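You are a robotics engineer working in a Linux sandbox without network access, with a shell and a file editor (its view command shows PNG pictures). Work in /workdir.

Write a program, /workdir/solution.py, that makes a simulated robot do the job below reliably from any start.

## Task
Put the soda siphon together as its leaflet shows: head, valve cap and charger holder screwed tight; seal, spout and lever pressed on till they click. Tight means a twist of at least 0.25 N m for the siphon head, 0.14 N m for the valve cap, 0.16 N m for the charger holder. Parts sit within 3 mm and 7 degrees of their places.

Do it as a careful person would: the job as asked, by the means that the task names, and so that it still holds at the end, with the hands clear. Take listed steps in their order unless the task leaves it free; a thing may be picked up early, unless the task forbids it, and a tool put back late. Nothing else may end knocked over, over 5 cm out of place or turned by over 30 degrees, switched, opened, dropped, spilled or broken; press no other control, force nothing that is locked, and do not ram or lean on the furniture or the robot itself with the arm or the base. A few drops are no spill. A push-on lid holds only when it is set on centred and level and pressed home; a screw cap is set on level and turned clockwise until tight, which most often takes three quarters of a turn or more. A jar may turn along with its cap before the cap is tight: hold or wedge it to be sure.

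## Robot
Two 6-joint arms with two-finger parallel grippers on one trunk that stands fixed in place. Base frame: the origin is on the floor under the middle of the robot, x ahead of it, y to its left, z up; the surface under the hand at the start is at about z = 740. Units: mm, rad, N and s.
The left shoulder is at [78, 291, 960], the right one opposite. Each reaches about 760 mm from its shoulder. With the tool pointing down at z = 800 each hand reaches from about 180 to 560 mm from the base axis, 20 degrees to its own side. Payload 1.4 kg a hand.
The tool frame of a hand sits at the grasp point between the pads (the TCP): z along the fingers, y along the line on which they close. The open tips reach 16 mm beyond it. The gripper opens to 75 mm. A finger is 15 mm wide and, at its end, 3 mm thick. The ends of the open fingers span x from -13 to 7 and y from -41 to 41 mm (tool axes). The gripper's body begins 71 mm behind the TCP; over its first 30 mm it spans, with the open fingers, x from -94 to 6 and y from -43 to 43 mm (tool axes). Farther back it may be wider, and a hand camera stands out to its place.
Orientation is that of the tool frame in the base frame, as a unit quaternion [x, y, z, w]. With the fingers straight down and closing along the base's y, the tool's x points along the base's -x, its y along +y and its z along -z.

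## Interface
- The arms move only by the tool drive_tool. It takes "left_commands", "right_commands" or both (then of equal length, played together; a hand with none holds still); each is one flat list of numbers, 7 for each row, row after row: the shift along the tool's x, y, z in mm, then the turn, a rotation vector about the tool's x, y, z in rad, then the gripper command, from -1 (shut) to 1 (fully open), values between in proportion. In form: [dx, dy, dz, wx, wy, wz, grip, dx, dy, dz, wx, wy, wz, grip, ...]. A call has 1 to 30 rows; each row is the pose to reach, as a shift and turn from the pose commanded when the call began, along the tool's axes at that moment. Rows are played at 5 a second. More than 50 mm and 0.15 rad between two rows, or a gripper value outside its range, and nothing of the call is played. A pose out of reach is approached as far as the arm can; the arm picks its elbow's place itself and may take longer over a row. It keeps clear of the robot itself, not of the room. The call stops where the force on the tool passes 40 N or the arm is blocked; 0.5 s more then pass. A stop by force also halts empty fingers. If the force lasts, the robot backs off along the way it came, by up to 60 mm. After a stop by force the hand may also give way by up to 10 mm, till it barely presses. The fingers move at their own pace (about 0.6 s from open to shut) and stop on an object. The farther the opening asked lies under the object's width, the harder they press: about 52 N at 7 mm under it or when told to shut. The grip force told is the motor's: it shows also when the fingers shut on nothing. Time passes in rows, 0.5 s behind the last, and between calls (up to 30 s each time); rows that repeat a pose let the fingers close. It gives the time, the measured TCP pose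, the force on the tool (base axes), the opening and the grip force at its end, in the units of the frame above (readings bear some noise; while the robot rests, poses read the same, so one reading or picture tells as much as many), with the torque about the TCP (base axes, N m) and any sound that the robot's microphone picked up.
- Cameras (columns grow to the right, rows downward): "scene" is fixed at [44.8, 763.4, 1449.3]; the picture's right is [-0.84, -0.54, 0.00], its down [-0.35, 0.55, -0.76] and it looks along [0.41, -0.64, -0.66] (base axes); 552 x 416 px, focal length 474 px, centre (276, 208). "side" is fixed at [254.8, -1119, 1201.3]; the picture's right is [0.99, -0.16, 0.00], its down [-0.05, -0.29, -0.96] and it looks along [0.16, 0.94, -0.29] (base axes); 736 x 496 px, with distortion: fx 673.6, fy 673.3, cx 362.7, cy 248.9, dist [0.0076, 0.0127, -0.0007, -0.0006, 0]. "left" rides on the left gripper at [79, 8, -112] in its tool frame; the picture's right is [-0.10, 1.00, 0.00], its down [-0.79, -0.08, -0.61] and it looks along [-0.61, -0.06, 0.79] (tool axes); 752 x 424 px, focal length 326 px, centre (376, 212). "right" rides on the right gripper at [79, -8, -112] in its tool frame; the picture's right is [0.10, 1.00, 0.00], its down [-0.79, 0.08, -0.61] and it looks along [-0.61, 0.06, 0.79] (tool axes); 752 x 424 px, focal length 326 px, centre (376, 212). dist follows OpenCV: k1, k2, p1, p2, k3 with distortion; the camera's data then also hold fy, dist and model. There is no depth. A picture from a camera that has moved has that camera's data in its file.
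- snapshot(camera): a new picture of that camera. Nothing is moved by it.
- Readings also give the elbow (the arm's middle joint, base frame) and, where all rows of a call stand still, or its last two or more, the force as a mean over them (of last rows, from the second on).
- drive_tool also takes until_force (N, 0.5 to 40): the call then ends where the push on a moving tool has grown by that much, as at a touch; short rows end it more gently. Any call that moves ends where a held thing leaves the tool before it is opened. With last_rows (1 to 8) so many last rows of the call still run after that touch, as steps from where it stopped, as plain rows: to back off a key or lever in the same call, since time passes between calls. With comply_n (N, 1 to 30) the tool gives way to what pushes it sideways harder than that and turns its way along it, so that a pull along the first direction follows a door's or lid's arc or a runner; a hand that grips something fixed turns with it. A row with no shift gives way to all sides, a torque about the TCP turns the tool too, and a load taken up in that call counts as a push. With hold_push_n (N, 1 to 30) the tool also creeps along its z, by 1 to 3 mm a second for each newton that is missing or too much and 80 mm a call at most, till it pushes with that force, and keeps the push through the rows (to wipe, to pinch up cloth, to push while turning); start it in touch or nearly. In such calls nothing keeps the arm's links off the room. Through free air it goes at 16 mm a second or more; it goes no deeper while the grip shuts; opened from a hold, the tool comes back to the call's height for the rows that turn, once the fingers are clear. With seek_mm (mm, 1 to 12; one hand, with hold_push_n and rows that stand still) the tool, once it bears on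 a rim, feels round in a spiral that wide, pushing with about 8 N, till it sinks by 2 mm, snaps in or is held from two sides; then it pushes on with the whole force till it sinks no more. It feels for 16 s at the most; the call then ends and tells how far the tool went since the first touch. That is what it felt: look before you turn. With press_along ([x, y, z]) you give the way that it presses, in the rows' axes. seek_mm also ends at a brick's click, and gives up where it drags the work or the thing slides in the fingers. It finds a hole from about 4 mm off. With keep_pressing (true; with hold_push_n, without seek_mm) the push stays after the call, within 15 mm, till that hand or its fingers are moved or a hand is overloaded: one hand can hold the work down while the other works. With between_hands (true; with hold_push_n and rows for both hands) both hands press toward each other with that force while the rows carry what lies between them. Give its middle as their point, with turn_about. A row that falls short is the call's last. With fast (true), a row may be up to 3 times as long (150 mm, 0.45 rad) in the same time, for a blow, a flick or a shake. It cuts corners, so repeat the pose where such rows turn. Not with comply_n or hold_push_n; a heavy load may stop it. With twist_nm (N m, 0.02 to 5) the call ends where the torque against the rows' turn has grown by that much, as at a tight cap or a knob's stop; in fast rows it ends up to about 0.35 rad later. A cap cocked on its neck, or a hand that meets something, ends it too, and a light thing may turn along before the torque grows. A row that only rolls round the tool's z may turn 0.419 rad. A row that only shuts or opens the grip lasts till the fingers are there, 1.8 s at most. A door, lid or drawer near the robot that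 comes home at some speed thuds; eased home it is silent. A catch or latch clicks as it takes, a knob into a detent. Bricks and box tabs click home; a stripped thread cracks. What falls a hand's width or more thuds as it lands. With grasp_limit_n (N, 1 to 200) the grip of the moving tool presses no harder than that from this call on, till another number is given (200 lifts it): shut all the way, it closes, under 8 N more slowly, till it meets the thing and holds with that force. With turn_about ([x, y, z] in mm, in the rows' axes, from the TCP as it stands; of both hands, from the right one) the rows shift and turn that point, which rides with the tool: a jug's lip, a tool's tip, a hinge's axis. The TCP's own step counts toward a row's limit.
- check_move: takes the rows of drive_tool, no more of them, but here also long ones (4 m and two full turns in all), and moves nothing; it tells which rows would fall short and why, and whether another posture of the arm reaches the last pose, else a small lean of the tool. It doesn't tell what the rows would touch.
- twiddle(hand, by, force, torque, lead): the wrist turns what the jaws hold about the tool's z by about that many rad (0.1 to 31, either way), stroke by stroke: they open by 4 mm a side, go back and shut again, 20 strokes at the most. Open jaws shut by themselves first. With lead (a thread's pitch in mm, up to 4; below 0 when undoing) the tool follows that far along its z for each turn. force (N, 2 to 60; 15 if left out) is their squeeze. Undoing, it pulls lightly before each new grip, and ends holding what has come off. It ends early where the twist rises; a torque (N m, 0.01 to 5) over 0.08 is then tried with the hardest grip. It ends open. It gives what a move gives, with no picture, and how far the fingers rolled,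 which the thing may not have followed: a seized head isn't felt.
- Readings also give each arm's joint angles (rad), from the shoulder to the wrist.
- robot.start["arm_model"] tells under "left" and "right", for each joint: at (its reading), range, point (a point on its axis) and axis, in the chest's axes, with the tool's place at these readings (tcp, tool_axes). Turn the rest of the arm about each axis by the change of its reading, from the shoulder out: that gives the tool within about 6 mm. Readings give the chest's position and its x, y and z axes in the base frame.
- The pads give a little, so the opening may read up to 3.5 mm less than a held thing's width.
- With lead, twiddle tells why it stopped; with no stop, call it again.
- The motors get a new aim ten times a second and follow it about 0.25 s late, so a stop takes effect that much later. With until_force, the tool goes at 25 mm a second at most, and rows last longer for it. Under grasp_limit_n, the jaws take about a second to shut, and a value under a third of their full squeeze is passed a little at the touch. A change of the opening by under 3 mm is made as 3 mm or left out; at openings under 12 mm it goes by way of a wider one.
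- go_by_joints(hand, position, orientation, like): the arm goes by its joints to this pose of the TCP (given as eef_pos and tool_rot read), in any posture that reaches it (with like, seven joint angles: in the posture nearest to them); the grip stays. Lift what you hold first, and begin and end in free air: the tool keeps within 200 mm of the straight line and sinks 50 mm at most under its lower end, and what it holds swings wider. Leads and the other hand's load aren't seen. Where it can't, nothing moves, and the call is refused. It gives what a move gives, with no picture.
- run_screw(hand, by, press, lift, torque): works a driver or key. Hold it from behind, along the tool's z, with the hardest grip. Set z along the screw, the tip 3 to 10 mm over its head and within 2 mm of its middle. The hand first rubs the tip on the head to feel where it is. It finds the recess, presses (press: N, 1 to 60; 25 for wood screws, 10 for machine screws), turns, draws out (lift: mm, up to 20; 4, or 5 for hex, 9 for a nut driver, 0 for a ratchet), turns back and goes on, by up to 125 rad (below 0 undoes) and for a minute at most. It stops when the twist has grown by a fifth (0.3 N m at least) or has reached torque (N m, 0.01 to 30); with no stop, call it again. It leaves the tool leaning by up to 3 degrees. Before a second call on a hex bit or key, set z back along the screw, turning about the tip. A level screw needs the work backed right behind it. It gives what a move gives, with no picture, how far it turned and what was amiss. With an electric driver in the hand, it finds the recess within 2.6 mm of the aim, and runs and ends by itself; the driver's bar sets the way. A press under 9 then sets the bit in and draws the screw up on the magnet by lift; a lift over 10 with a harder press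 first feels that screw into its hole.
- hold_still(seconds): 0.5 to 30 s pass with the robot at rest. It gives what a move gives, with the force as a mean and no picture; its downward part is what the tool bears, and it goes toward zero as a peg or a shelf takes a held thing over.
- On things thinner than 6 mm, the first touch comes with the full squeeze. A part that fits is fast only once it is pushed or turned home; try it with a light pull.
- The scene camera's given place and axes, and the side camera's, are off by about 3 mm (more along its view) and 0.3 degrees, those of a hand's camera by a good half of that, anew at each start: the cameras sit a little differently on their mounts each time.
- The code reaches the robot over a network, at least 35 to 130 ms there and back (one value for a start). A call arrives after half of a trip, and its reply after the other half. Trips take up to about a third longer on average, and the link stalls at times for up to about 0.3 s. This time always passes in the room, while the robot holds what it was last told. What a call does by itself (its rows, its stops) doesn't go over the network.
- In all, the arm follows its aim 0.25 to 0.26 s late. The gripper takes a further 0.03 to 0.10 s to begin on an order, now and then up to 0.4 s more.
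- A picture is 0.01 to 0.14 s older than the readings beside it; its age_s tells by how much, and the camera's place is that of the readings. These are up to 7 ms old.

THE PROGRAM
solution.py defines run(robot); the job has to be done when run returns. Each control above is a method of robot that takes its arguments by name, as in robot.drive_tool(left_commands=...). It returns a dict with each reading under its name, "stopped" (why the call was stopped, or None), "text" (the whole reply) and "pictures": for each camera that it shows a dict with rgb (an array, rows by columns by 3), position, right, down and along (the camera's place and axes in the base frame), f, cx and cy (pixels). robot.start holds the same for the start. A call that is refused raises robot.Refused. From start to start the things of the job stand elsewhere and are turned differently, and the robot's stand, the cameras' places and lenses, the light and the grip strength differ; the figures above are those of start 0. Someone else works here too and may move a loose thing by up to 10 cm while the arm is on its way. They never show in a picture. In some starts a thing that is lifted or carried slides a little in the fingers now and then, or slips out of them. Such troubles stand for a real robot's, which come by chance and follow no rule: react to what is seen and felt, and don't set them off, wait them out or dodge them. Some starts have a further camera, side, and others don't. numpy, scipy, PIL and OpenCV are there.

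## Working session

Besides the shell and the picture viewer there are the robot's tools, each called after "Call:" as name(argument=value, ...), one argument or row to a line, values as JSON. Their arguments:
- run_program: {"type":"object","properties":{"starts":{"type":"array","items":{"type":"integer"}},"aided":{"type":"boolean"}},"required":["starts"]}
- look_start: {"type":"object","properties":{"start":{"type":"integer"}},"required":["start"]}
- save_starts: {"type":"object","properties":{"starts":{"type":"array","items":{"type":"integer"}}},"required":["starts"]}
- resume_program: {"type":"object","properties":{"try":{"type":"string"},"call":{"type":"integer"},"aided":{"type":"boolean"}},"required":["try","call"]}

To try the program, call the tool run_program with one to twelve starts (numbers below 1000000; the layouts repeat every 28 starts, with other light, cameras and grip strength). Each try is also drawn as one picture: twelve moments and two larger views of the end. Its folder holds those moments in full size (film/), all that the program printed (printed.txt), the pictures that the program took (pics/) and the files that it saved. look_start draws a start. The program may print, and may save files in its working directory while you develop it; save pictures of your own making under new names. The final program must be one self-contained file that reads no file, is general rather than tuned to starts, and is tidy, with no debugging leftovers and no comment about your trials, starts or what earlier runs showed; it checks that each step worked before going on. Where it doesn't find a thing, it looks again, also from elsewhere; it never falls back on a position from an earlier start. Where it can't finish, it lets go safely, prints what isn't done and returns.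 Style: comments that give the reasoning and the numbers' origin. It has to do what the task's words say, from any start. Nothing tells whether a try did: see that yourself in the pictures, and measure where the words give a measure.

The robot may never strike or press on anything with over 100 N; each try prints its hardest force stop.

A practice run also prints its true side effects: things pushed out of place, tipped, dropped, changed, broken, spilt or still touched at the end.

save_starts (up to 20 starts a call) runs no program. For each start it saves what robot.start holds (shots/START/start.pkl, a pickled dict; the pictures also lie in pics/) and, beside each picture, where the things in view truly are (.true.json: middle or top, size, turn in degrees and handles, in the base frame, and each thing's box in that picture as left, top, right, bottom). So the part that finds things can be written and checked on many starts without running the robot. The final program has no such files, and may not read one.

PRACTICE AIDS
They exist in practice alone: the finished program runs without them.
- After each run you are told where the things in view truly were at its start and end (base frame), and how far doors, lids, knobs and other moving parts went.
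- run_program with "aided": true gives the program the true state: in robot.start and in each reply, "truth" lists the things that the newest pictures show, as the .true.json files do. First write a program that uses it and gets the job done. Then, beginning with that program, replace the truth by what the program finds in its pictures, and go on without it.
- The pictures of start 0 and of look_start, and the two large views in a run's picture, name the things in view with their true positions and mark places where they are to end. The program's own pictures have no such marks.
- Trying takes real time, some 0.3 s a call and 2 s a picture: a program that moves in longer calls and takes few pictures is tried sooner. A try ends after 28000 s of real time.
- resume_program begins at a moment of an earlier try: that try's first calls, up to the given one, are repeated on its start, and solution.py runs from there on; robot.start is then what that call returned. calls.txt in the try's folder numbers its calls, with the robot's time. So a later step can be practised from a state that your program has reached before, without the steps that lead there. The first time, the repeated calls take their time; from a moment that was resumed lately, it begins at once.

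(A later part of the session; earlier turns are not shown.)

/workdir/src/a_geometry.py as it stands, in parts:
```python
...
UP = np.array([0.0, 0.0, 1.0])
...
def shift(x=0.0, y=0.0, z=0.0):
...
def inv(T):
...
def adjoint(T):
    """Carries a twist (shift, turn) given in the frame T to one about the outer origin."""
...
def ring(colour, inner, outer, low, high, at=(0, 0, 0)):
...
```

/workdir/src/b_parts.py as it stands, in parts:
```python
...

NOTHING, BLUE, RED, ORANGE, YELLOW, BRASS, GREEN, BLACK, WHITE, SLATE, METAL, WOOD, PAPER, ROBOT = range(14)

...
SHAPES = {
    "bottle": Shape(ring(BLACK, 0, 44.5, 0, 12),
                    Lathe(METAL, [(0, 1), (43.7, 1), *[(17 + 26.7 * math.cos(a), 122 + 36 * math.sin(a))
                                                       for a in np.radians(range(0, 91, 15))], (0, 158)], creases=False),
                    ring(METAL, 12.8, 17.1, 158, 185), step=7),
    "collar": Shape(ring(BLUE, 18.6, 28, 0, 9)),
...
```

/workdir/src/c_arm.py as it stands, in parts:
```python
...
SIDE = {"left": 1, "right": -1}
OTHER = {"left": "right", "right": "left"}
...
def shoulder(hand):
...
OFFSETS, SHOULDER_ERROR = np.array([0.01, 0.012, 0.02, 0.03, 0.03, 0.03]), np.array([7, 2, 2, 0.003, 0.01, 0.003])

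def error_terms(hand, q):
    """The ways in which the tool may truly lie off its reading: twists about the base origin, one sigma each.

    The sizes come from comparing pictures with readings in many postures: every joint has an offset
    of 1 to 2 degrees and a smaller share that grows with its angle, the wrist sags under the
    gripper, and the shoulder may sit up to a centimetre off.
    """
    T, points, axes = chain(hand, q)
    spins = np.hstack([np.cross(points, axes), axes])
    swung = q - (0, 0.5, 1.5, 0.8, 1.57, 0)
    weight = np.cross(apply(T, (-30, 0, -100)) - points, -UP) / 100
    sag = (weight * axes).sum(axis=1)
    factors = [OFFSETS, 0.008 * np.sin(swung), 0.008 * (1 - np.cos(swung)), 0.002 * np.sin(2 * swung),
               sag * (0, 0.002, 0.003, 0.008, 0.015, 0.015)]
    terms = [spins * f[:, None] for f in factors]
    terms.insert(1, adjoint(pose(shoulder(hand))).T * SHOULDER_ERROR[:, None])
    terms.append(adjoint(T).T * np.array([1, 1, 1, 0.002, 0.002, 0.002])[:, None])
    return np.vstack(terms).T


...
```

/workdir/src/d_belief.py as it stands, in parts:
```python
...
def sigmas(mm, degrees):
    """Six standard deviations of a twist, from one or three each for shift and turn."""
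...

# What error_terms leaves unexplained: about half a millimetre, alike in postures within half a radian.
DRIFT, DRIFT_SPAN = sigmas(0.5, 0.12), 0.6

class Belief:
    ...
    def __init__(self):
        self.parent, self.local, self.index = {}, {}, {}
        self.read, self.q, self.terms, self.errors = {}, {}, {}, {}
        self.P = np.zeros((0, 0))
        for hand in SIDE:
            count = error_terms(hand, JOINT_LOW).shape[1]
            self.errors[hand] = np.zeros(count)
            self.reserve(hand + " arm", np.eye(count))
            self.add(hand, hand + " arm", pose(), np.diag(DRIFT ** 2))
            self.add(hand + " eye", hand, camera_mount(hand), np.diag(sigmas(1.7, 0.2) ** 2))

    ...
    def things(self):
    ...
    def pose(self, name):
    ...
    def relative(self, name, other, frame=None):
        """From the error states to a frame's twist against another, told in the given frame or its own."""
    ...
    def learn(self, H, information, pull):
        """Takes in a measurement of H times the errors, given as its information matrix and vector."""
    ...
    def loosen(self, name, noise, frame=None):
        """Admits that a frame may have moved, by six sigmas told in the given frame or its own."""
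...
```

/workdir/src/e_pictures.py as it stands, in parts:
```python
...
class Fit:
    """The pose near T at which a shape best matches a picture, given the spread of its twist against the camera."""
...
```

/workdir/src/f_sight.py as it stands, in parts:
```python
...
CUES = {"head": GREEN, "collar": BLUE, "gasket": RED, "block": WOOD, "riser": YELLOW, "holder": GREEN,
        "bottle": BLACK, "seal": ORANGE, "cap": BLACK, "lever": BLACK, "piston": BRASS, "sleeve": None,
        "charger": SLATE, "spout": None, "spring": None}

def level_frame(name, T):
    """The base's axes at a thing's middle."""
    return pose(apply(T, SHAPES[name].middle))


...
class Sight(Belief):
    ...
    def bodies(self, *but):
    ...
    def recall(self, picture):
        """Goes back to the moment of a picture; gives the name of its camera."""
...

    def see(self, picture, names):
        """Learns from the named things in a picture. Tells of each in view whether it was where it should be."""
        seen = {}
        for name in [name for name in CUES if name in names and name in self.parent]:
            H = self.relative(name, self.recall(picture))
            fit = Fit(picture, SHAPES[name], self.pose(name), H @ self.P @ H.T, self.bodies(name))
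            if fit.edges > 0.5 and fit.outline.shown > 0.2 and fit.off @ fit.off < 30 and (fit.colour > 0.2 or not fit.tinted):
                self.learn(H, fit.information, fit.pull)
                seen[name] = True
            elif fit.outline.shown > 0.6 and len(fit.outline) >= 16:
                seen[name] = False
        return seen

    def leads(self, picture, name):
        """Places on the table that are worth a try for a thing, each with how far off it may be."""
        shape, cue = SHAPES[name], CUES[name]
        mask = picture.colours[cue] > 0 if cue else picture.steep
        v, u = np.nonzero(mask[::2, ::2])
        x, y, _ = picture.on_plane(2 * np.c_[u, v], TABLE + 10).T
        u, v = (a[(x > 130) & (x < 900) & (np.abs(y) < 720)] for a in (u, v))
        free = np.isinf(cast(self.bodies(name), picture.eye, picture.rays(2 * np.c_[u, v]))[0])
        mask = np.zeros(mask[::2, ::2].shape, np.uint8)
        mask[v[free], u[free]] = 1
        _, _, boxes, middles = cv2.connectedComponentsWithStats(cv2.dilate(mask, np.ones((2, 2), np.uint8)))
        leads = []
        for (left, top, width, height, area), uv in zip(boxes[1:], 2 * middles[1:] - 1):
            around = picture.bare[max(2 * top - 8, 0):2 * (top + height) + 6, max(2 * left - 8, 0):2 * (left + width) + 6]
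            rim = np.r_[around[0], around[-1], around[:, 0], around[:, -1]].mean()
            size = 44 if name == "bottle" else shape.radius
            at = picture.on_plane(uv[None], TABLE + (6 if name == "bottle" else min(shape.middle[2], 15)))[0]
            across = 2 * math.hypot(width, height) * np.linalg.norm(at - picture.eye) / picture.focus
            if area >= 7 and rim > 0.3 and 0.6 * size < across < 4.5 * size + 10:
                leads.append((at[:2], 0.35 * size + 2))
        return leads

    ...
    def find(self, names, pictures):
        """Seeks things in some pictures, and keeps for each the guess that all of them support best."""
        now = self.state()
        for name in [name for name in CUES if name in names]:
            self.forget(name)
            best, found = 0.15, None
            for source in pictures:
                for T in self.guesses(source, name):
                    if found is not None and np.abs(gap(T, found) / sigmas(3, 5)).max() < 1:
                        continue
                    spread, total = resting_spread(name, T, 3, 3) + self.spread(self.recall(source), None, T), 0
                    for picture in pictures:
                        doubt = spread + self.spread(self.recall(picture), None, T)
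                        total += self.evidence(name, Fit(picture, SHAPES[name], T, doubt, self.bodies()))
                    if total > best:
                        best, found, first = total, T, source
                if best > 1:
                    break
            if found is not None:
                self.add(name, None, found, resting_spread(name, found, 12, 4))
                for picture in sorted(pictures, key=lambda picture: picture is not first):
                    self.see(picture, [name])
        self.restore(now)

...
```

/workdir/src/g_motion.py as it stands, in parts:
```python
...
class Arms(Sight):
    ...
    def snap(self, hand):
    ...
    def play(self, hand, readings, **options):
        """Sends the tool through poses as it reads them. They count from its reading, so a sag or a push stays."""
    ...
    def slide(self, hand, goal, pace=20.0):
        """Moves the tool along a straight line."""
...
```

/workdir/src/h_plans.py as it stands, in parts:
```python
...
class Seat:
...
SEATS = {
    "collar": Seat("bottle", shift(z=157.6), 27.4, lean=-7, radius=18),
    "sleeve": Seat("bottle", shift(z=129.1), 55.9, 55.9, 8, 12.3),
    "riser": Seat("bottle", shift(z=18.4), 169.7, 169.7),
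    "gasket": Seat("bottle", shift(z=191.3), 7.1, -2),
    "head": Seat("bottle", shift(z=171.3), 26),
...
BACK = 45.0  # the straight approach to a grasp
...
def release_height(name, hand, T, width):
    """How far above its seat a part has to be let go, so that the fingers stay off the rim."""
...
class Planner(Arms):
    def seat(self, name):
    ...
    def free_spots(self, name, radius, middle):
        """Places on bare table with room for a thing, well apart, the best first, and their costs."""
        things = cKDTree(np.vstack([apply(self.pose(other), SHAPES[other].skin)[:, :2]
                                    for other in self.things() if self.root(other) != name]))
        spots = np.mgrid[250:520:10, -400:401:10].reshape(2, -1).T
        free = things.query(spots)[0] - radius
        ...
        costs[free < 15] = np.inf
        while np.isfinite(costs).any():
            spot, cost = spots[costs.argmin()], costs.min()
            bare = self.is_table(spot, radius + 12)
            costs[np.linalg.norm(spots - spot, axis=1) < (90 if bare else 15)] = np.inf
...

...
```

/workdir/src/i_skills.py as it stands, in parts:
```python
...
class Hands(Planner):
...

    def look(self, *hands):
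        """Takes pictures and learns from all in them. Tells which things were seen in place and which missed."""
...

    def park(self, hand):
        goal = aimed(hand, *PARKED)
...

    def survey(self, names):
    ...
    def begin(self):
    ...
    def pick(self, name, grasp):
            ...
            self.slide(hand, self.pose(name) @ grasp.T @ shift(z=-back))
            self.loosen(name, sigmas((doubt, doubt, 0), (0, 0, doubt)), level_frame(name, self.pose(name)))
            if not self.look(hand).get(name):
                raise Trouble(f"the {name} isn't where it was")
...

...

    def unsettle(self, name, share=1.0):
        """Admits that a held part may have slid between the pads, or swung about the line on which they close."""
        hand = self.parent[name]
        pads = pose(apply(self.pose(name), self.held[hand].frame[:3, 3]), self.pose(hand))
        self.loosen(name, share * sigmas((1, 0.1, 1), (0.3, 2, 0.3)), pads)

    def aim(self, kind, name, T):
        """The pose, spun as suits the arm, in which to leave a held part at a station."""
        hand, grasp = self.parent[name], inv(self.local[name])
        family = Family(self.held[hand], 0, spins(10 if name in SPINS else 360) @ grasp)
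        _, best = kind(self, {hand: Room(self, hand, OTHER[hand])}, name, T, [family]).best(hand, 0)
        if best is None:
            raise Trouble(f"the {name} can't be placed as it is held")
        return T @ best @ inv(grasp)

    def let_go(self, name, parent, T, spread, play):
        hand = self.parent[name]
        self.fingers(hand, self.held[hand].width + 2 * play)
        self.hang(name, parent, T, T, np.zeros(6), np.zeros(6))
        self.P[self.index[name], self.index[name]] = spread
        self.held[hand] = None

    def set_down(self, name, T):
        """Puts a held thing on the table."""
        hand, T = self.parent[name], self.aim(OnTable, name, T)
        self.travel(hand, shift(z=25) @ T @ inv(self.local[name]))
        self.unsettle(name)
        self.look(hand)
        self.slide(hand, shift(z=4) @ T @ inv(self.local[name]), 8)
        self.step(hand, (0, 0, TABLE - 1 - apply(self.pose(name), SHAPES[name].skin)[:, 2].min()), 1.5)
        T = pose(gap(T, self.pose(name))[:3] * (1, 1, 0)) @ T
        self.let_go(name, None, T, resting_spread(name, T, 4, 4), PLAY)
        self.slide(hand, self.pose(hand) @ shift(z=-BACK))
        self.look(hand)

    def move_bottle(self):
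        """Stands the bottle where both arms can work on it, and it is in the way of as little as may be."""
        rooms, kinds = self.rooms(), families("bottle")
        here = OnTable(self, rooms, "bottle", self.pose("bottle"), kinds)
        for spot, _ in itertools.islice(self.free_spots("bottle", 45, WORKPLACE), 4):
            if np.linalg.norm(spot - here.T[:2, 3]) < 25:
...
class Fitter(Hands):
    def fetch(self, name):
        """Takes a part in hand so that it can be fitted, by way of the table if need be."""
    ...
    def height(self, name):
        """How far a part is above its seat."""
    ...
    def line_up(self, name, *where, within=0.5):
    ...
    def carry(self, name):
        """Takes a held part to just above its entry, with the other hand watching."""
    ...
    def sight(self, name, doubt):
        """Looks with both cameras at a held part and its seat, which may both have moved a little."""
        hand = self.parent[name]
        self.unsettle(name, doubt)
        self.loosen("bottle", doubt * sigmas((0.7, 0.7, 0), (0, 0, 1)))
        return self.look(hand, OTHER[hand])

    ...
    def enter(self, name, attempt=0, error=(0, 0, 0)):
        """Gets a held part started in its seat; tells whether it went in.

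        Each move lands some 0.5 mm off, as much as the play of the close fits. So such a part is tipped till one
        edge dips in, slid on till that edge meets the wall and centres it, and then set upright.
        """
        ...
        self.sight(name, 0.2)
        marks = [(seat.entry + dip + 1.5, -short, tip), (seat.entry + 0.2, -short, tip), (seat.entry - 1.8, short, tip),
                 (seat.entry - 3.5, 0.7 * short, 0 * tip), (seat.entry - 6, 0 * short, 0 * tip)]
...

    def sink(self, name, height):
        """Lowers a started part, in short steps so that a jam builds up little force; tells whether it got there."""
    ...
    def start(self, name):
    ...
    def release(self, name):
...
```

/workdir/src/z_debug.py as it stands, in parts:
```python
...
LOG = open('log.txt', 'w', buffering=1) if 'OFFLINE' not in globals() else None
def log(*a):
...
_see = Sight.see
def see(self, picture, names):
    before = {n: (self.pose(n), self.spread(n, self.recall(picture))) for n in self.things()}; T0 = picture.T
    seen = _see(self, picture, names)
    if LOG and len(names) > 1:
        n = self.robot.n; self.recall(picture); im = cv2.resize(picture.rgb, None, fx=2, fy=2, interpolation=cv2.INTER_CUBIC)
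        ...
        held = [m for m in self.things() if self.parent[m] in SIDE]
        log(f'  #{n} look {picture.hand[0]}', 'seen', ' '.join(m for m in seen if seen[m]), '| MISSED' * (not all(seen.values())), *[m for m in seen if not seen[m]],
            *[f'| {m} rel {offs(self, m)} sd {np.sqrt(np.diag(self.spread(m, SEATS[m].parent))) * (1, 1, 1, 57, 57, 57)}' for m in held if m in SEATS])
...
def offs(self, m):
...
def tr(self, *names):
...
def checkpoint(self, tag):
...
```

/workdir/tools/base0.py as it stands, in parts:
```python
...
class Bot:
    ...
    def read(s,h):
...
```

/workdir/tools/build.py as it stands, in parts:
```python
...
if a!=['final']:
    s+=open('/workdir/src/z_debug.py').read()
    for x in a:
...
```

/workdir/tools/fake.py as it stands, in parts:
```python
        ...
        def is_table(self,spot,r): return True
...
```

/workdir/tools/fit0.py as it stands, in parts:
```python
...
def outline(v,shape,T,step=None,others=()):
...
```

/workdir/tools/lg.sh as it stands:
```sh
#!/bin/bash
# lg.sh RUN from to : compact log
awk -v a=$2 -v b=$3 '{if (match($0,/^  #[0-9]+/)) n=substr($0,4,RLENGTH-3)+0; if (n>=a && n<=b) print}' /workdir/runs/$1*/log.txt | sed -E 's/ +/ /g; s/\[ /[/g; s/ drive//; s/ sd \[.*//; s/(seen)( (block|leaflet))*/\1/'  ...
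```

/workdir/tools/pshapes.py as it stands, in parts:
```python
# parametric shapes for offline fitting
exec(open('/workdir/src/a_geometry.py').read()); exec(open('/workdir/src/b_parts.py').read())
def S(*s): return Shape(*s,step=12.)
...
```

View /workdir/view/a.png

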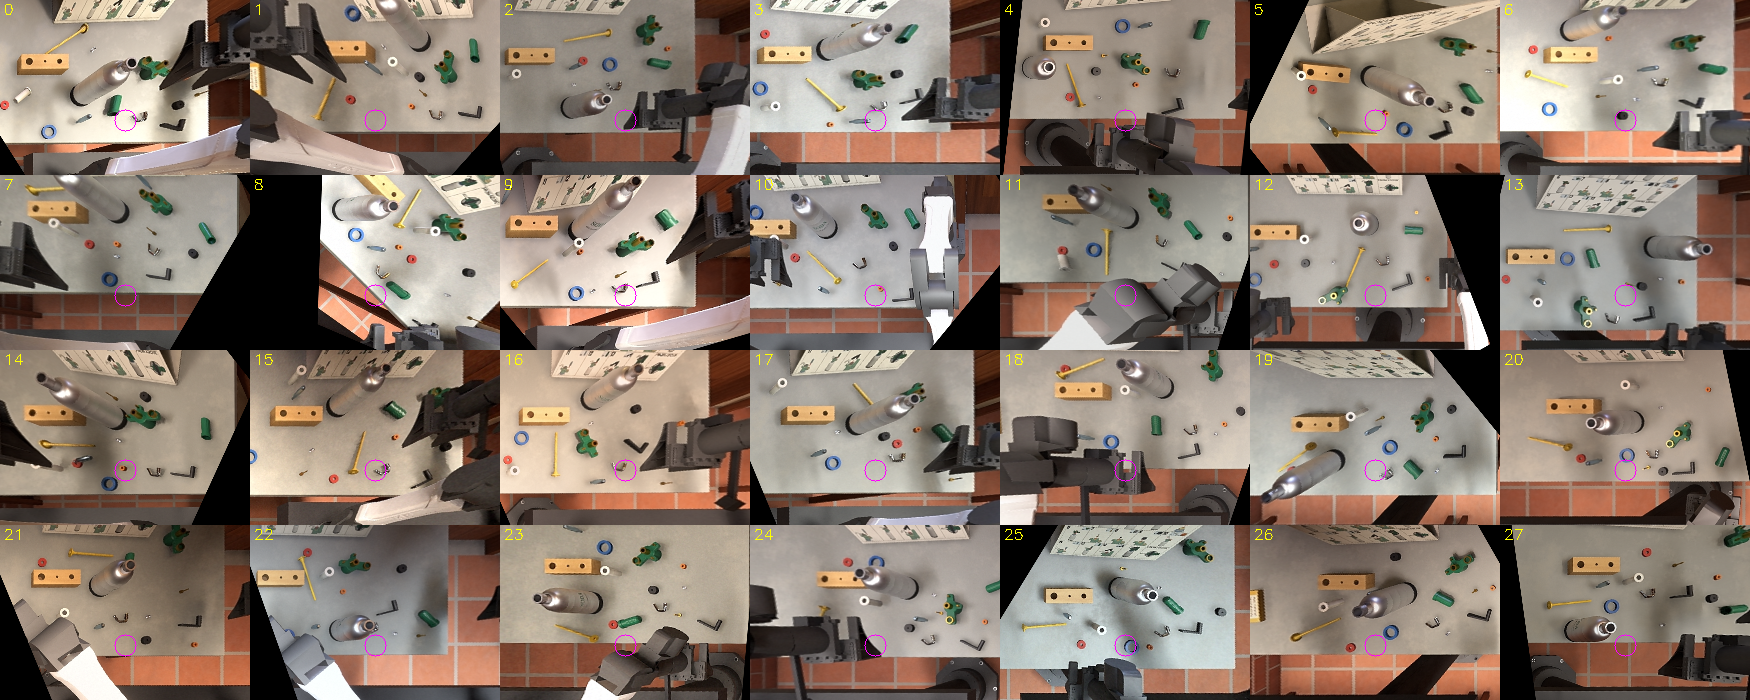

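```bash
cd /workdir && export OPENBLAS_NUM_THREADS=1 && cat > tools/ed.py <<'E'
def sub(f,a,b,n=1):
    f='/workdir/src/'+f if '/' not in f else f
    s=open(f).read(); assert a in s,(f,a); open(f,'w').write(s.replace(a,b) if n==0 else s.replace(a,b,n))
def between(f,a,b,new):
    "replaces from the start of a up to (not including) b"
    f='/workdir/src/'+f if '/' not in f else f
    s=open(f).read(); i=s.index(a); j=s.index(b,i+1) if b else len(s); open(f,'w').write(s[:i]+new+s[j:])
E
python - <<'E'
exec(open('tools/ed.py').read())
sub('b_parts.py',"NOTHING, BLUE, RED, ORANGE, YELLOW, BRASS, GREEN, BLACK, WHITE, SLATE, METAL, WOOD, PAPER, ROBOT = range(14)","NOTHING, BLUE, RED, ORANGE, YELLOW, BRASS, GREEN, BLACK, WHITE, SLATE, METAL, THREAD, WOOD, PAPER, ROBOT = range(15)")
sub('b_parts.py',"ring(METAL, 12.8, 17.1, 158, 185), step=7),","ring(METAL, 12.8, 17.1, 158, 171), ring(THREAD, 12.8, 17.1, 171, 185), step=7),")
sub('c_arm.py',"""               sag * (0, 0.002, 0.003, 0.008, 0.015, 0.015)]
    terms = [spins * f[:, None] for f in factors]
    terms.insert(1, adjoint(pose(shoulder(hand))).T * SHOULDER_ERROR[:, None])
""","""               sag * SAG / 2]
    terms = [spins * f[:, None] for f in factors]
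    terms.insert(1, adjoint(pose(shoulder(hand))).T * SHOULDER_ERROR[:, None])
""")
sub('c_arm.py',"""

def error_terms(""","""# The joints give under the gripper's weight by about so many rad for each 100 mm of its lever, give or take half.
SAG, SAG_TERMS = np.array([0, 0.0025, 0.003, 0.012, 0.012, 0.012]), slice(30, 36)


def error_terms(""")
sub('d_belief.py',"""            self.errors[hand] = np.zeros(count)
""","""            self.errors[hand] = np.zeros(count)
            self.errors[hand][SAG_TERMS] = 2
""")
sub('d_belief.py',"""about half a millimetre, alike in postures within half a radian.
DRIFT, DRIFT_SPAN = sigmas(0.5, 0.12), 0.6""","""about a millimetre, alike in postures within half a radian.
DRIFT, DRIFT_SPAN = sigmas(0.9, 0.2), 0.8""")
between('f_sight.py',"    def see(self","    def leads(",'''    def unsettle(self, name, share=1.0):
        """Admits that a thing may have moved a little: slid or swung between the pads, or slid on the table."""
        root = self.root(name)
        if root in SIDE:
            self.loosen(name, share * sigmas((1, 0.1, 1), (0.3, 2, 0.3)), self.pose(root) @ shift(z=10))
        else:
            self.loosen(root, share * sigmas((1, 1, 0), (0, 0, 1)), level_frame(root, self.pose(root)))

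    def match(self, picture, name, slack=0.0):
        """Fits a thing to a picture, with so many mm more doubt than is known of."""
        T, H = self.pose(name), self.relative(name, self.recall(picture))
        A = adjoint(pose(SHAPES[name].middle))
        spread = H @ self.P @ H.T + A @ np.diag(sigmas(slack, slack / 3) ** 2) @ A.T
        fit = Fit(picture, SHAPES[name], T, spread, self.bodies(name))
        fit.good = (fit.edges > 0.5 and fit.outline.shown > 0.25 and fit.off @ fit.off < 30
                    and (fit.colour > 0.2 or not fit.tinted))
        return fit, H

    def see(self, picture, wanted, others=True):
        """Learns from the things in a picture. Tells of each in view whether it was where it should be.

        Plain things are easily mistaken, so they count only if they are wanted; those get a wider search too.
        """
        seen = {}
        for name in [name for name in CUES if name in self.parent and (name in wanted or (others and name not in PLAIN))]:
            fit, H = self.match(picture, name)
            if name in wanted and fit.edges < 0.75 and fit.outline.shown > 0.35:
                wide, _ = self.match(picture, name, 4.0)
                if wide.good and wide.edges > fit.edges + 0.1:
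                    self.loosen(picture.hand, sigmas(3, 0.5))
                    self.unsettle(name, 3)
                    fit, H = self.match(picture, name)
            if fit.good and (name in wanted or fit.outline.shown > 0.5):
                self.learn(H, fit.information, fit.pull)
                seen[name] = True
            elif fit.outline.shown > 0.6 and len(fit.outline) >= 16:
                seen[name] = False
        return seen

''')
sub('f_sight.py',"self.see(picture, [name])","self.see(picture, [name], False)")
sub('f_sight.py','''

def level_frame''','''PLAIN = {"bottle", "sleeve", "charger", "spout", "spring"}


def level_frame''')
between('i_skills.py',"    def look(self","    def park(",'''    def look(self, hands, *wanted):
        """Takes pictures and learns from all in them. Tells which things were seen in place and which missed."""
        seen = {}
        for hand in hands:
            for name, there in self.see(self.snap(hand), wanted).items():
                seen[name] = there or seen.get(name, False)
        return seen

''')
between('i_skills.py',"    def unsettle(","    def aim(","")
sub('i_skills.py',"""            self.loosen(name, sigmas((doubt, doubt, 0), (0, 0, doubt)), level_frame(name, self.pose(name)))
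            if not self.look(hand).get(name):""","""            self.unsettle(name, doubt)
            if not self.look([hand], name).get(name):""")
sub('i_skills.py',"self.look(hand)","self.look([hand], name)",0)
sub('i_skills.py','''        self.loosen("bottle", doubt * sigmas((0.7, 0.7, 0), (0, 0, 1)))
        return self.look(hand, OTHER[hand])''','''        self.unsettle("bottle", doubt / 2)
        return self.look([hand, OTHER[hand]], name, SEATS[name].parent)''')
sub('i_skills.py',"return self.look(hand, OTHER[hand])","return self.look([hand, OTHER[hand]], name)")
sub('i_skills.py',"""        self.slide(hand, self.pose(hand) @ shift(z=-BACK))
        self.look([hand], name)""","""        self.slide(hand, self.pose(hand) @ shift(z=-BACK))
        self.loosen(hand, sigmas(2, 0.3))
        self.look([hand], name)""")
between('i_skills.py',"        marks = [(seat.entry + dip","    def sink(",'''        self.line_up(name, seat.entry + dip + 1.5, error - short, tip)
        marks = np.array([(0, 0, 0), -(dip + 1.3) * UP, 1.6 * short - (dip + 3.5) * UP, 1.3 * short - (dip + 7.5) * UP])
        self.play(hand, [pose(step) @ self.read[hand] for a, b in zip(marks, marks[1:]) for step in np.linspace(a, b, 5)[1:]])
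        return self.height(name) < seat.entry - 3.5

''')
sub('i_skills.py',"edge dips in, slid on till that edge meets the wall and centres it, and then set upright.","edge dips in, and slid on till that edge meets the wall and centres it.")
sub('h_plans.py','Seat("bottle", shift(z=157.6), 27.4, lean=-7, radius=18)','Seat("bottle", shift(z=158), 27)')
sub('h_plans.py','shift(z=191.3), 7.1, -2','shift(z=191.9), 6.5, -2')
sub('h_plans.py','55.9, 55.9, 8, 12.3','55.9, 55.9, 7, 12.3')
sub('h_plans.py','self.is_table(spot, radius + 12)','self.is_table(spot, radius + 25)')
z='z_debug.py'
sub(z,"def see(self, picture, names):","def see(self, picture, names, others=True):")
sub(z,"_see(self, picture, names)","_see(self, picture, names, others)")
sub(z,"if LOG and len(names) > 1:","if LOG and others:")
sub(z,"' '.join(m for m in seen if seen[m])","' '.join(m.upper() if m in names else m[:3] for m in seen if seen[m])")
sub(z,"*[m for m in seen if not seen[m]]","*[m.upper() if m in names else m[:3] for m in seen if not seen[m]]")
E
cat > tools/e1.py <<'E'
@brief
def run(robot):
    self=start(robot,Fitter); t0=time.time()
    if 'RESUME' not in globals():
        self.begin(); print('found',len(self.things()),round(time.time()-t0)); checkpoint(self,'begin')
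        self.move_bottle(); print('bottle',self.pose('bottle')[:3,3],tr(self,'bottle')['bottle'][0],round(time.time()-t0))
    for name in ('collar','sleeve','riser','gasket','head'):
        checkpoint(self,name)
        try: h=self.fetch(name)
        except Trouble as e:
            print(e); self.survey([name]); h=self.fetch(name)
        self.carry(name); checkpoint(self,name+'_gate')
        low=release_height(name,h,inv(self.local[name]),self.held[h].width)
        for a in range(5):
            ok=self.enter(name,a); log('ENTER',name,ok,offs(self,name))
            if ok: break
        if name=='head': print(name,a+1,offs(self,name)); checkpoint(self,'head_in'); break
        ok=ok and self.sink(name,low+.5); s=self.sight(name,1); o=offs(self,name)
        if not ok: print(name,'stuck',o); return
        s=self.release(name); print(name,'tries',a+1,'low',round(low,1),o.round(1),'end',s.get(name),offs(self,name).round(1),round(time.time()-t0))
E
python tools/build.py tools/e1.py
```

```text
(no output)
```

Call:
run_program(
  starts=[2805,2806,2813,2807],
  aided=true,
)

```text
start 2805: the program ran to its end; ended at 578 s after 321 calls; force stops 0; side effects: sf head is still touched; picture: runs/018_start2805/film.png
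truly, at the start (base frame, mm): siphon bottle middle [497.0, 18.0, 832.0], turned -52.0 degrees; neck collar middle [287.0, -110.0, 744.0], turned -72.0 degrees; level sleeve middle [522.0, 326.0, 769.0], turned 156.0 degrees; riser tube middle [277.0, 89.0, 750.0], turned 174.0 degrees; neck gasket middle [445.0, 253.0, 743.0], turned 34.0 degrees; valve piston middle [598.0, -449.0, 758.0], turned -7.0 degrees; valve spring middle [519.0, -445.0, 746.0], turned -22.0 degrees; gas charger middle [331.0, 226.0, 772.0], turned 172.0 degrees; siphon head middle [621.0, -276.0, 771.0], turned 83.0 degrees; valve cap middle [361.0, -357.0, 747.0], turned -2.0 degrees; inlet seal middle [352.0, -35.0, 745.0], turned -65.0 degrees; charger holder middle [438.0, -355.0, 756.0], turned 125.0 degrees; siphon spout middle [371.0, -265.0, 747.0], turned -71.0 degrees; siphon lever middle [288.0, -244.0, 749.0], turned 108.0 degrees; draining block middle [522.0, 221.0, 759.0], turned -96.0 degrees; walnut fudge bar middle [426.0, 560.0, 748.0], turned 4.0 degrees
truly, at the end (base frame, mm): siphon bottle middle [365.0, 65.0, 832.0], turned -58.0 degrees; neck collar middle [365.0, 65.0, 902.0], turned 74.0 degrees; level sleeve middle [365.0, 64.0, 898.0], turned 70.0 degrees; riser tube middle [365.0, 64.0, 846.0], turned 88.0 degrees; neck gasket middle [365.0, 64.0, 936.0], turned 153.0 degrees; valve piston middle [598.0, -449.0, 758.0], turned -7.0 degrees; valve spring middle [519.0, -445.0, 746.0], turned -22.0 degrees; gas charger middle [331.0, 226.0, 772.0], turned 172.0 degrees; siphon head middle [353.0, 62.0, 960.0], turned 139.0 degrees; valve cap middle [361.0, -357.0, 747.0], turned -2.0 degrees; inlet seal middle [352.0, -35.0, 745.0], turned -65.0 degrees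; charger holder middle [438.0, -355.0, 756.0], turned 125.0 degrees; siphon spout middle [371.0, -265.0, 747.0], turned -71.0 degrees; siphon lever middle [288.0, -244.0, 749.0], turned 108.0 degrees; draining block middle [522.0, 221.0, 759.0], turned -96.0 degrees; leaflet middle [715.0, 62.0, 873.0], turned -80.0 degrees
truly, parts that move: brown mailer right inner wall turns from 90 (shut) to 0 (open) degrees: 0 at the start, 0 to 0 on the way, 0 at the end
found 16 121
bottle [359.38  61.22 740.  ] [365.0, 65.0, 832.0] 168
collar tries 4 low 0 [ 0.8 -0.1  1.2  0.2 -0.1] end True [ 0.6 -0.5  0.1  0.6  0.1] 306
sleeve tries 4 low 10.9 [-0.2 -0.6 12.5 -0.4 -0. ] end True [-0.1 -0.2 -0.1  0.  -0.2] 498
riser tries 1 low 12.3 [ 9.7  1.8 12.5 -3.2 -1.3] end True [ 0.1 -0.7  0.9  0.  -0.3] 617
gasket tries 1 low 0 [-0.  -0.7  1.4 -0.3 -0. ] end True [ 0.1 -0.7  1.1 -0.1 -0.6] 709
head 1 [-0.34  0.19 19.79  0.03 -0.34]

start 2806: the program ran to its end; ended at 471 s after 237 calls; force stops 0; side effects: none; picture: runs/018_start2806/film.png
truly, at the start (base frame, mm): siphon bottle middle [680.0, 222.0, 832.0], turned 76.0 degrees; neck collar middle [365.0, 308.0, 744.0], turned 157.0 degrees; level sleeve middle [476.0, 94.0, 769.0], turned -118.0 degrees; riser tube middle [480.0, 321.0, 750.0], turned 162.0 degrees; neck gasket middle [603.0, 373.0, 743.0], turned 35.0 degrees; valve piston middle [416.0, 115.0, 758.0], turned 71.0 degrees; valve spring middle [404.0, -38.0, 746.0], turned -11.0 degrees; gas charger middle [520.0, -50.0, 772.0], turned -9.0 degrees; siphon head middle [617.0, -202.0, 771.0], turned 107.0 degrees; valve cap middle [339.0, 20.0, 747.0], turned -1.0 degrees; inlet seal middle [647.0, 72.0, 745.0], turned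 137.0 degrees; charger holder middle [525.0, -323.0, 756.0], turned 167.0 degrees; siphon spout middle [472.0, -126.0, 747.0], turned -100.0 degrees; siphon lever middle [402.0, -257.0, 749.0], turned 68.0 degrees; draining block middle [576.0, 240.0, 759.0], turned -90.0 degrees
truly, at the end (base frame, mm): siphon bottle middle [355.0, -122.0, 832.0], turned 78.0 degrees; neck collar middle [355.0, -122.0, 902.0], turned 116.0 degrees; level sleeve middle [355.0, -122.0, 898.0], turned -96.0 degrees; riser tube middle [355.0, -121.0, 846.0], turned 22.0 degrees; neck gasket middle [603.0, 373.0, 743.0], turned 35.0 degrees; valve piston middle [416.0, 115.0, 758.0], turned 71.0 degrees; valve spring middle [404.0, -38.0, 746.0], turned -11.0 degrees; gas charger middle [520.0, -50.0, 772.0], turned -9.0 degrees; siphon head middle [617.0, -202.0, 771.0], turned 107.0 degrees; valve cap middle [339.0, 20.0, 747.0], turned -1.0 degrees; inlet seal middle [647.0, 72.0, 745.0], turned 137.0 degrees; charger holder middle [525.0, -323.0, 756.0], turned 167.0 degrees; siphon spout middle [472.0, -126.0, 747.0], turned -100.0 degrees; siphon lever middle [402.0, -257.0, 749.0], turned 68.0 degrees; walnut fudge bar middle [476.0, 610.0, 748.0], turned 4.0 degrees; draining block middle [576.0, 240.0, 759.0], turned -90.0 degrees
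found 16 115
bottle [ 353.46 -122.37  740.  ] [355.0, -122.0, 832.0] 170
collar tries 2 low 0 [-0.2 -1.1  2.4  0.4  0.7] end True [-0.2 -0.7 -0.8  0.   0.2] 270
sleeve tries 2 low 11.4 [ 0.3 -0.1 11.5  0.2  0.1] end True [ 0.1 -0.6  0.3  0.3  0.2] 396
riser tries 1 low 6.8 [ 2.6 -1.8  5.7 -0.3 -0.3] end True [-0.1 -0.1  1.3 -0.1 -0.1] 512
there is no way to take the gasket
EXC Trouble('there is no way to take the gasket') ['run:1821', 'run:1836', 'fetch:1664']

start 2813: the program ran to its end; ended at 496 s after 268 calls; force stops 0; side effects: sf head is still touched; picture: runs/018_start2813/film.png
truly, at the start (base frame, mm): siphon bottle middle [512.0, -115.0, 832.0], turned -107.0 degrees; neck collar middle [464.0, 234.0, 744.0], turned 60.0 degrees; level sleeve middle [307.0, 373.0, 769.0], turned -75.0 degrees; riser tube middle [581.0, 161.0, 750.0], turned 3.0 degrees; neck gasket middle [382.0, 479.0, 743.0], turned -8.0 degrees; valve piston middle [363.0, -3.0, 758.0], turned 90.0 degrees; valve spring middle [386.0, -136.0, 746.0], turned -150.0 degrees; gas charger middle [380.0, 350.0, 772.0], turned -60.0 degrees; siphon head middle [265.0, 173.0, 771.0], turned -176.0 degrees; valve cap middle [355.0, -59.0, 747.0], turned 54.0 degrees; inlet seal middle [372.0, -220.0, 745.0], turned -72.0 degrees; charger holder middle [469.0, 143.0, 756.0], turned 107.0 degrees; siphon spout middle [226.0, 62.0, 747.0], turned -106.0 degrees; siphon lever middle [246.0, -66.0, 749.0], turned 100.0 degrees; draining block middle [476.0, 390.0, 759.0], turned -90.0 degrees
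truly, at the end (base frame, mm): siphon bottle middle [304.0, 59.0, 832.0], turned -105.0 degrees; neck collar middle [304.0, 59.0, 902.0], turned -3.0 degrees; level sleeve middle [304.0, 60.0, 898.0], turned -64.0 degrees; riser tube middle [304.0, 60.0, 846.0], turned 0.0 degrees; neck gasket middle [305.0, 61.0, 936.0], turned -176.0 degrees; valve piston middle [363.0, -3.0, 758.0], turned 90.0 degrees; valve spring middle [386.0, -136.0, 746.0], turned -150.0 degrees; gas charger middle [380.0, 350.0, 772.0], turned -60.0 degrees; siphon head middle [317.0, 57.0, 960.0], turned -71.0 degrees; valve cap middle [355.0, -59.0, 747.0], turned 54.0 degrees; inlet seal middle [372.0, -220.0, 745.0], turned -72.0 degrees; charger holder middle [469.0, 143.0, 756.0], turned 107.0 degrees; siphon spout middle [226.0, 62.0, 747.0], turned -106.0 degrees; siphon lever middle [246.0, -66.0, 749.0], turned 100.0 degrees; draining block middle [476.0, 390.0, 759.0], turned -90.0 degrees
found 15 125
bottle [303.18  60.4  740.01] [304.0, 59.0, 832.0] 173
collar tries 1 low 0 [-3.1 -3.7  2.  -3.1  2.6] end True [-2.1 -2.9  1.3  0.8 -0.1] 242
sleeve tries 3 low 9.8 [ 0.4 -0.5  9.1  0.2 -0.1] end True [ 0.3 -0.5 -0.8  0.1 -0.2] 402
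riser tries 1 low 2.0 [-1.7 -0.3  2.8  0.1  0.1] end True [ 0.2 -0.2  0.5  0.2 -0.5] 518
gasket tries 1 low 0 [ 0.6 -0.1  1.1 -0.6  0.2] end True [ 0.5 -0.2  0.8  0.3 -0.9] 608
head 1 [-0.23 -0.85 20.3   0.17  0.93]

start 2807: the program ran to its end; ended at 108 s after 42 calls; force stops 0; side effects: sf bottle is still touched; picture: runs/018_start2807/film.png
truly, at the start (base frame, mm): siphon bottle middle [643.0, 29.0, 832.0], turned 132.0 degrees; neck collar middle [376.0, 61.0, 744.0], turned 157.0 degrees; level sleeve middle [556.0, 201.0, 769.0], turned -173.0 degrees; riser tube middle [726.0, 267.0, 750.0], turned -171.0 degrees; neck gasket middle [515.0, 143.0, 743.0], turned -72.0 degrees; valve piston middle [559.0, -116.0, 758.0], turned 28.0 degrees; valve spring middle [466.0, 31.0, 746.0], turned -95.0 degrees; gas charger middle [740.0, -99.0, 772.0], turned -72.0 degrees; siphon head middle [654.0, -147.0, 771.0], turned 66.0 degrees; valve cap middle [479.0, -272.0, 747.0], turned 60.0 degrees; inlet seal middle [514.0, 30.0, 745.0], turned -95.0 degrees; charger holder middle [555.0, -330.0, 756.0], turned 122.0 degrees; siphon spout middle [491.0, -111.0, 747.0], turned -122.0 degrees; siphon lever middle [401.0, -140.0, 749.0], turned 82.0 degrees; draining block middle [626.0, 240.0, 759.0], turned -90.0 degrees; walnut fudge bar middle [526.0, 610.0, 748.0], turned 4.0 degrees
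truly, at the end (base frame, mm): siphon bottle middle [624.0, 38.0, 842.0], turned 133.0 degrees; neck collar middle [376.0, 61.0, 744.0], turned 157.0 degrees; level sleeve middle [556.0, 201.0, 769.0], turned -173.0 degrees; riser tube middle [726.0, 267.0, 750.0], turned -171.0 degrees; neck gasket middle [515.0, 143.0, 743.0], turned -72.0 degrees; valve piston middle [559.0, -116.0, 758.0], turned 28.0 degrees; valve spring middle [466.0, 31.0, 746.0], turned -95.0 degrees; gas charger middle [740.0, -99.0, 772.0], turned -72.0 degrees; siphon head middle [654.0, -147.0, 771.0], turned 66.0 degrees; valve cap middle [479.0, -272.0, 747.0], turned 60.0 degrees; inlet seal middle [514.0, 30.0, 745.0], turned -95.0 degrees; charger holder middle [555.0, -330.0, 756.0], turned 122.0 degrees; siphon spout middle [491.0, -111.0, 747.0], turned -122.0 degrees; siphon lever middle [401.0, -140.0, 749.0], turned 82.0 degrees; draining block middle [626.0, 240.0, 759.0], turned -90.0 degrees; leaflet middle [881.0, -28.0, 873.0], turned -89.0 degrees
found 16 94
EXC Trouble('there is no clear way for the left arm') ['move_bottle:1648', 'set_down:1627', 'travel:1200', 'route:1131']
```

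```bash
cd /workdir; ls; wc -l src/*.py tools/*.py
```

```text
pics
runs
shots
solution.py
src
start0
tools
view
   265 src/a_geometry.py
    84 src/b_parts.py
   127 src/c_arm.py
   137 src/d_belief.py
   218 src/e_pictures.py
   206 src/f_sight.py
   173 src/g_motion.py
   306 src/h_plans.py
   235 src/i_skills.py
    73 src/z_debug.py
    72 tools/base0.py
    11 tools/build.py
    67 tools/cal1.py
    46 tools/cal2.py
     6 tools/cal3.py
    21 tools/crops.py
    20 tools/e1.py
    30 tools/e2.py
     9 tools/e3.py
     7 tools/ed.py
    27 tools/exp_body.py
    15 tools/exp_survey.py
    16 tools/exp_track.py
    19 tools/fake.py
    56 tools/fit0.py
    61 tools/fit1.py
    44 tools/fitfinger.py
    13 tools/geo.py
    40 tools/kin.py
    19 tools/kin_probe.py
    15 tools/lay.py
     3 tools/lay2.py
    11 tools/lib.py
    19 tools/ov.py
    10 tools/ovs.py
    27 tools/pshapes.py
    12 tools/rect.py
    45 tools/refit.py
    13 tools/refit1.py
    16 tools/sheet.py
    16 tools/t_find.py
    16 tools/t_plan.py
    65 tools/t_track.py
     7 tools/truth.py
  2698 total
```

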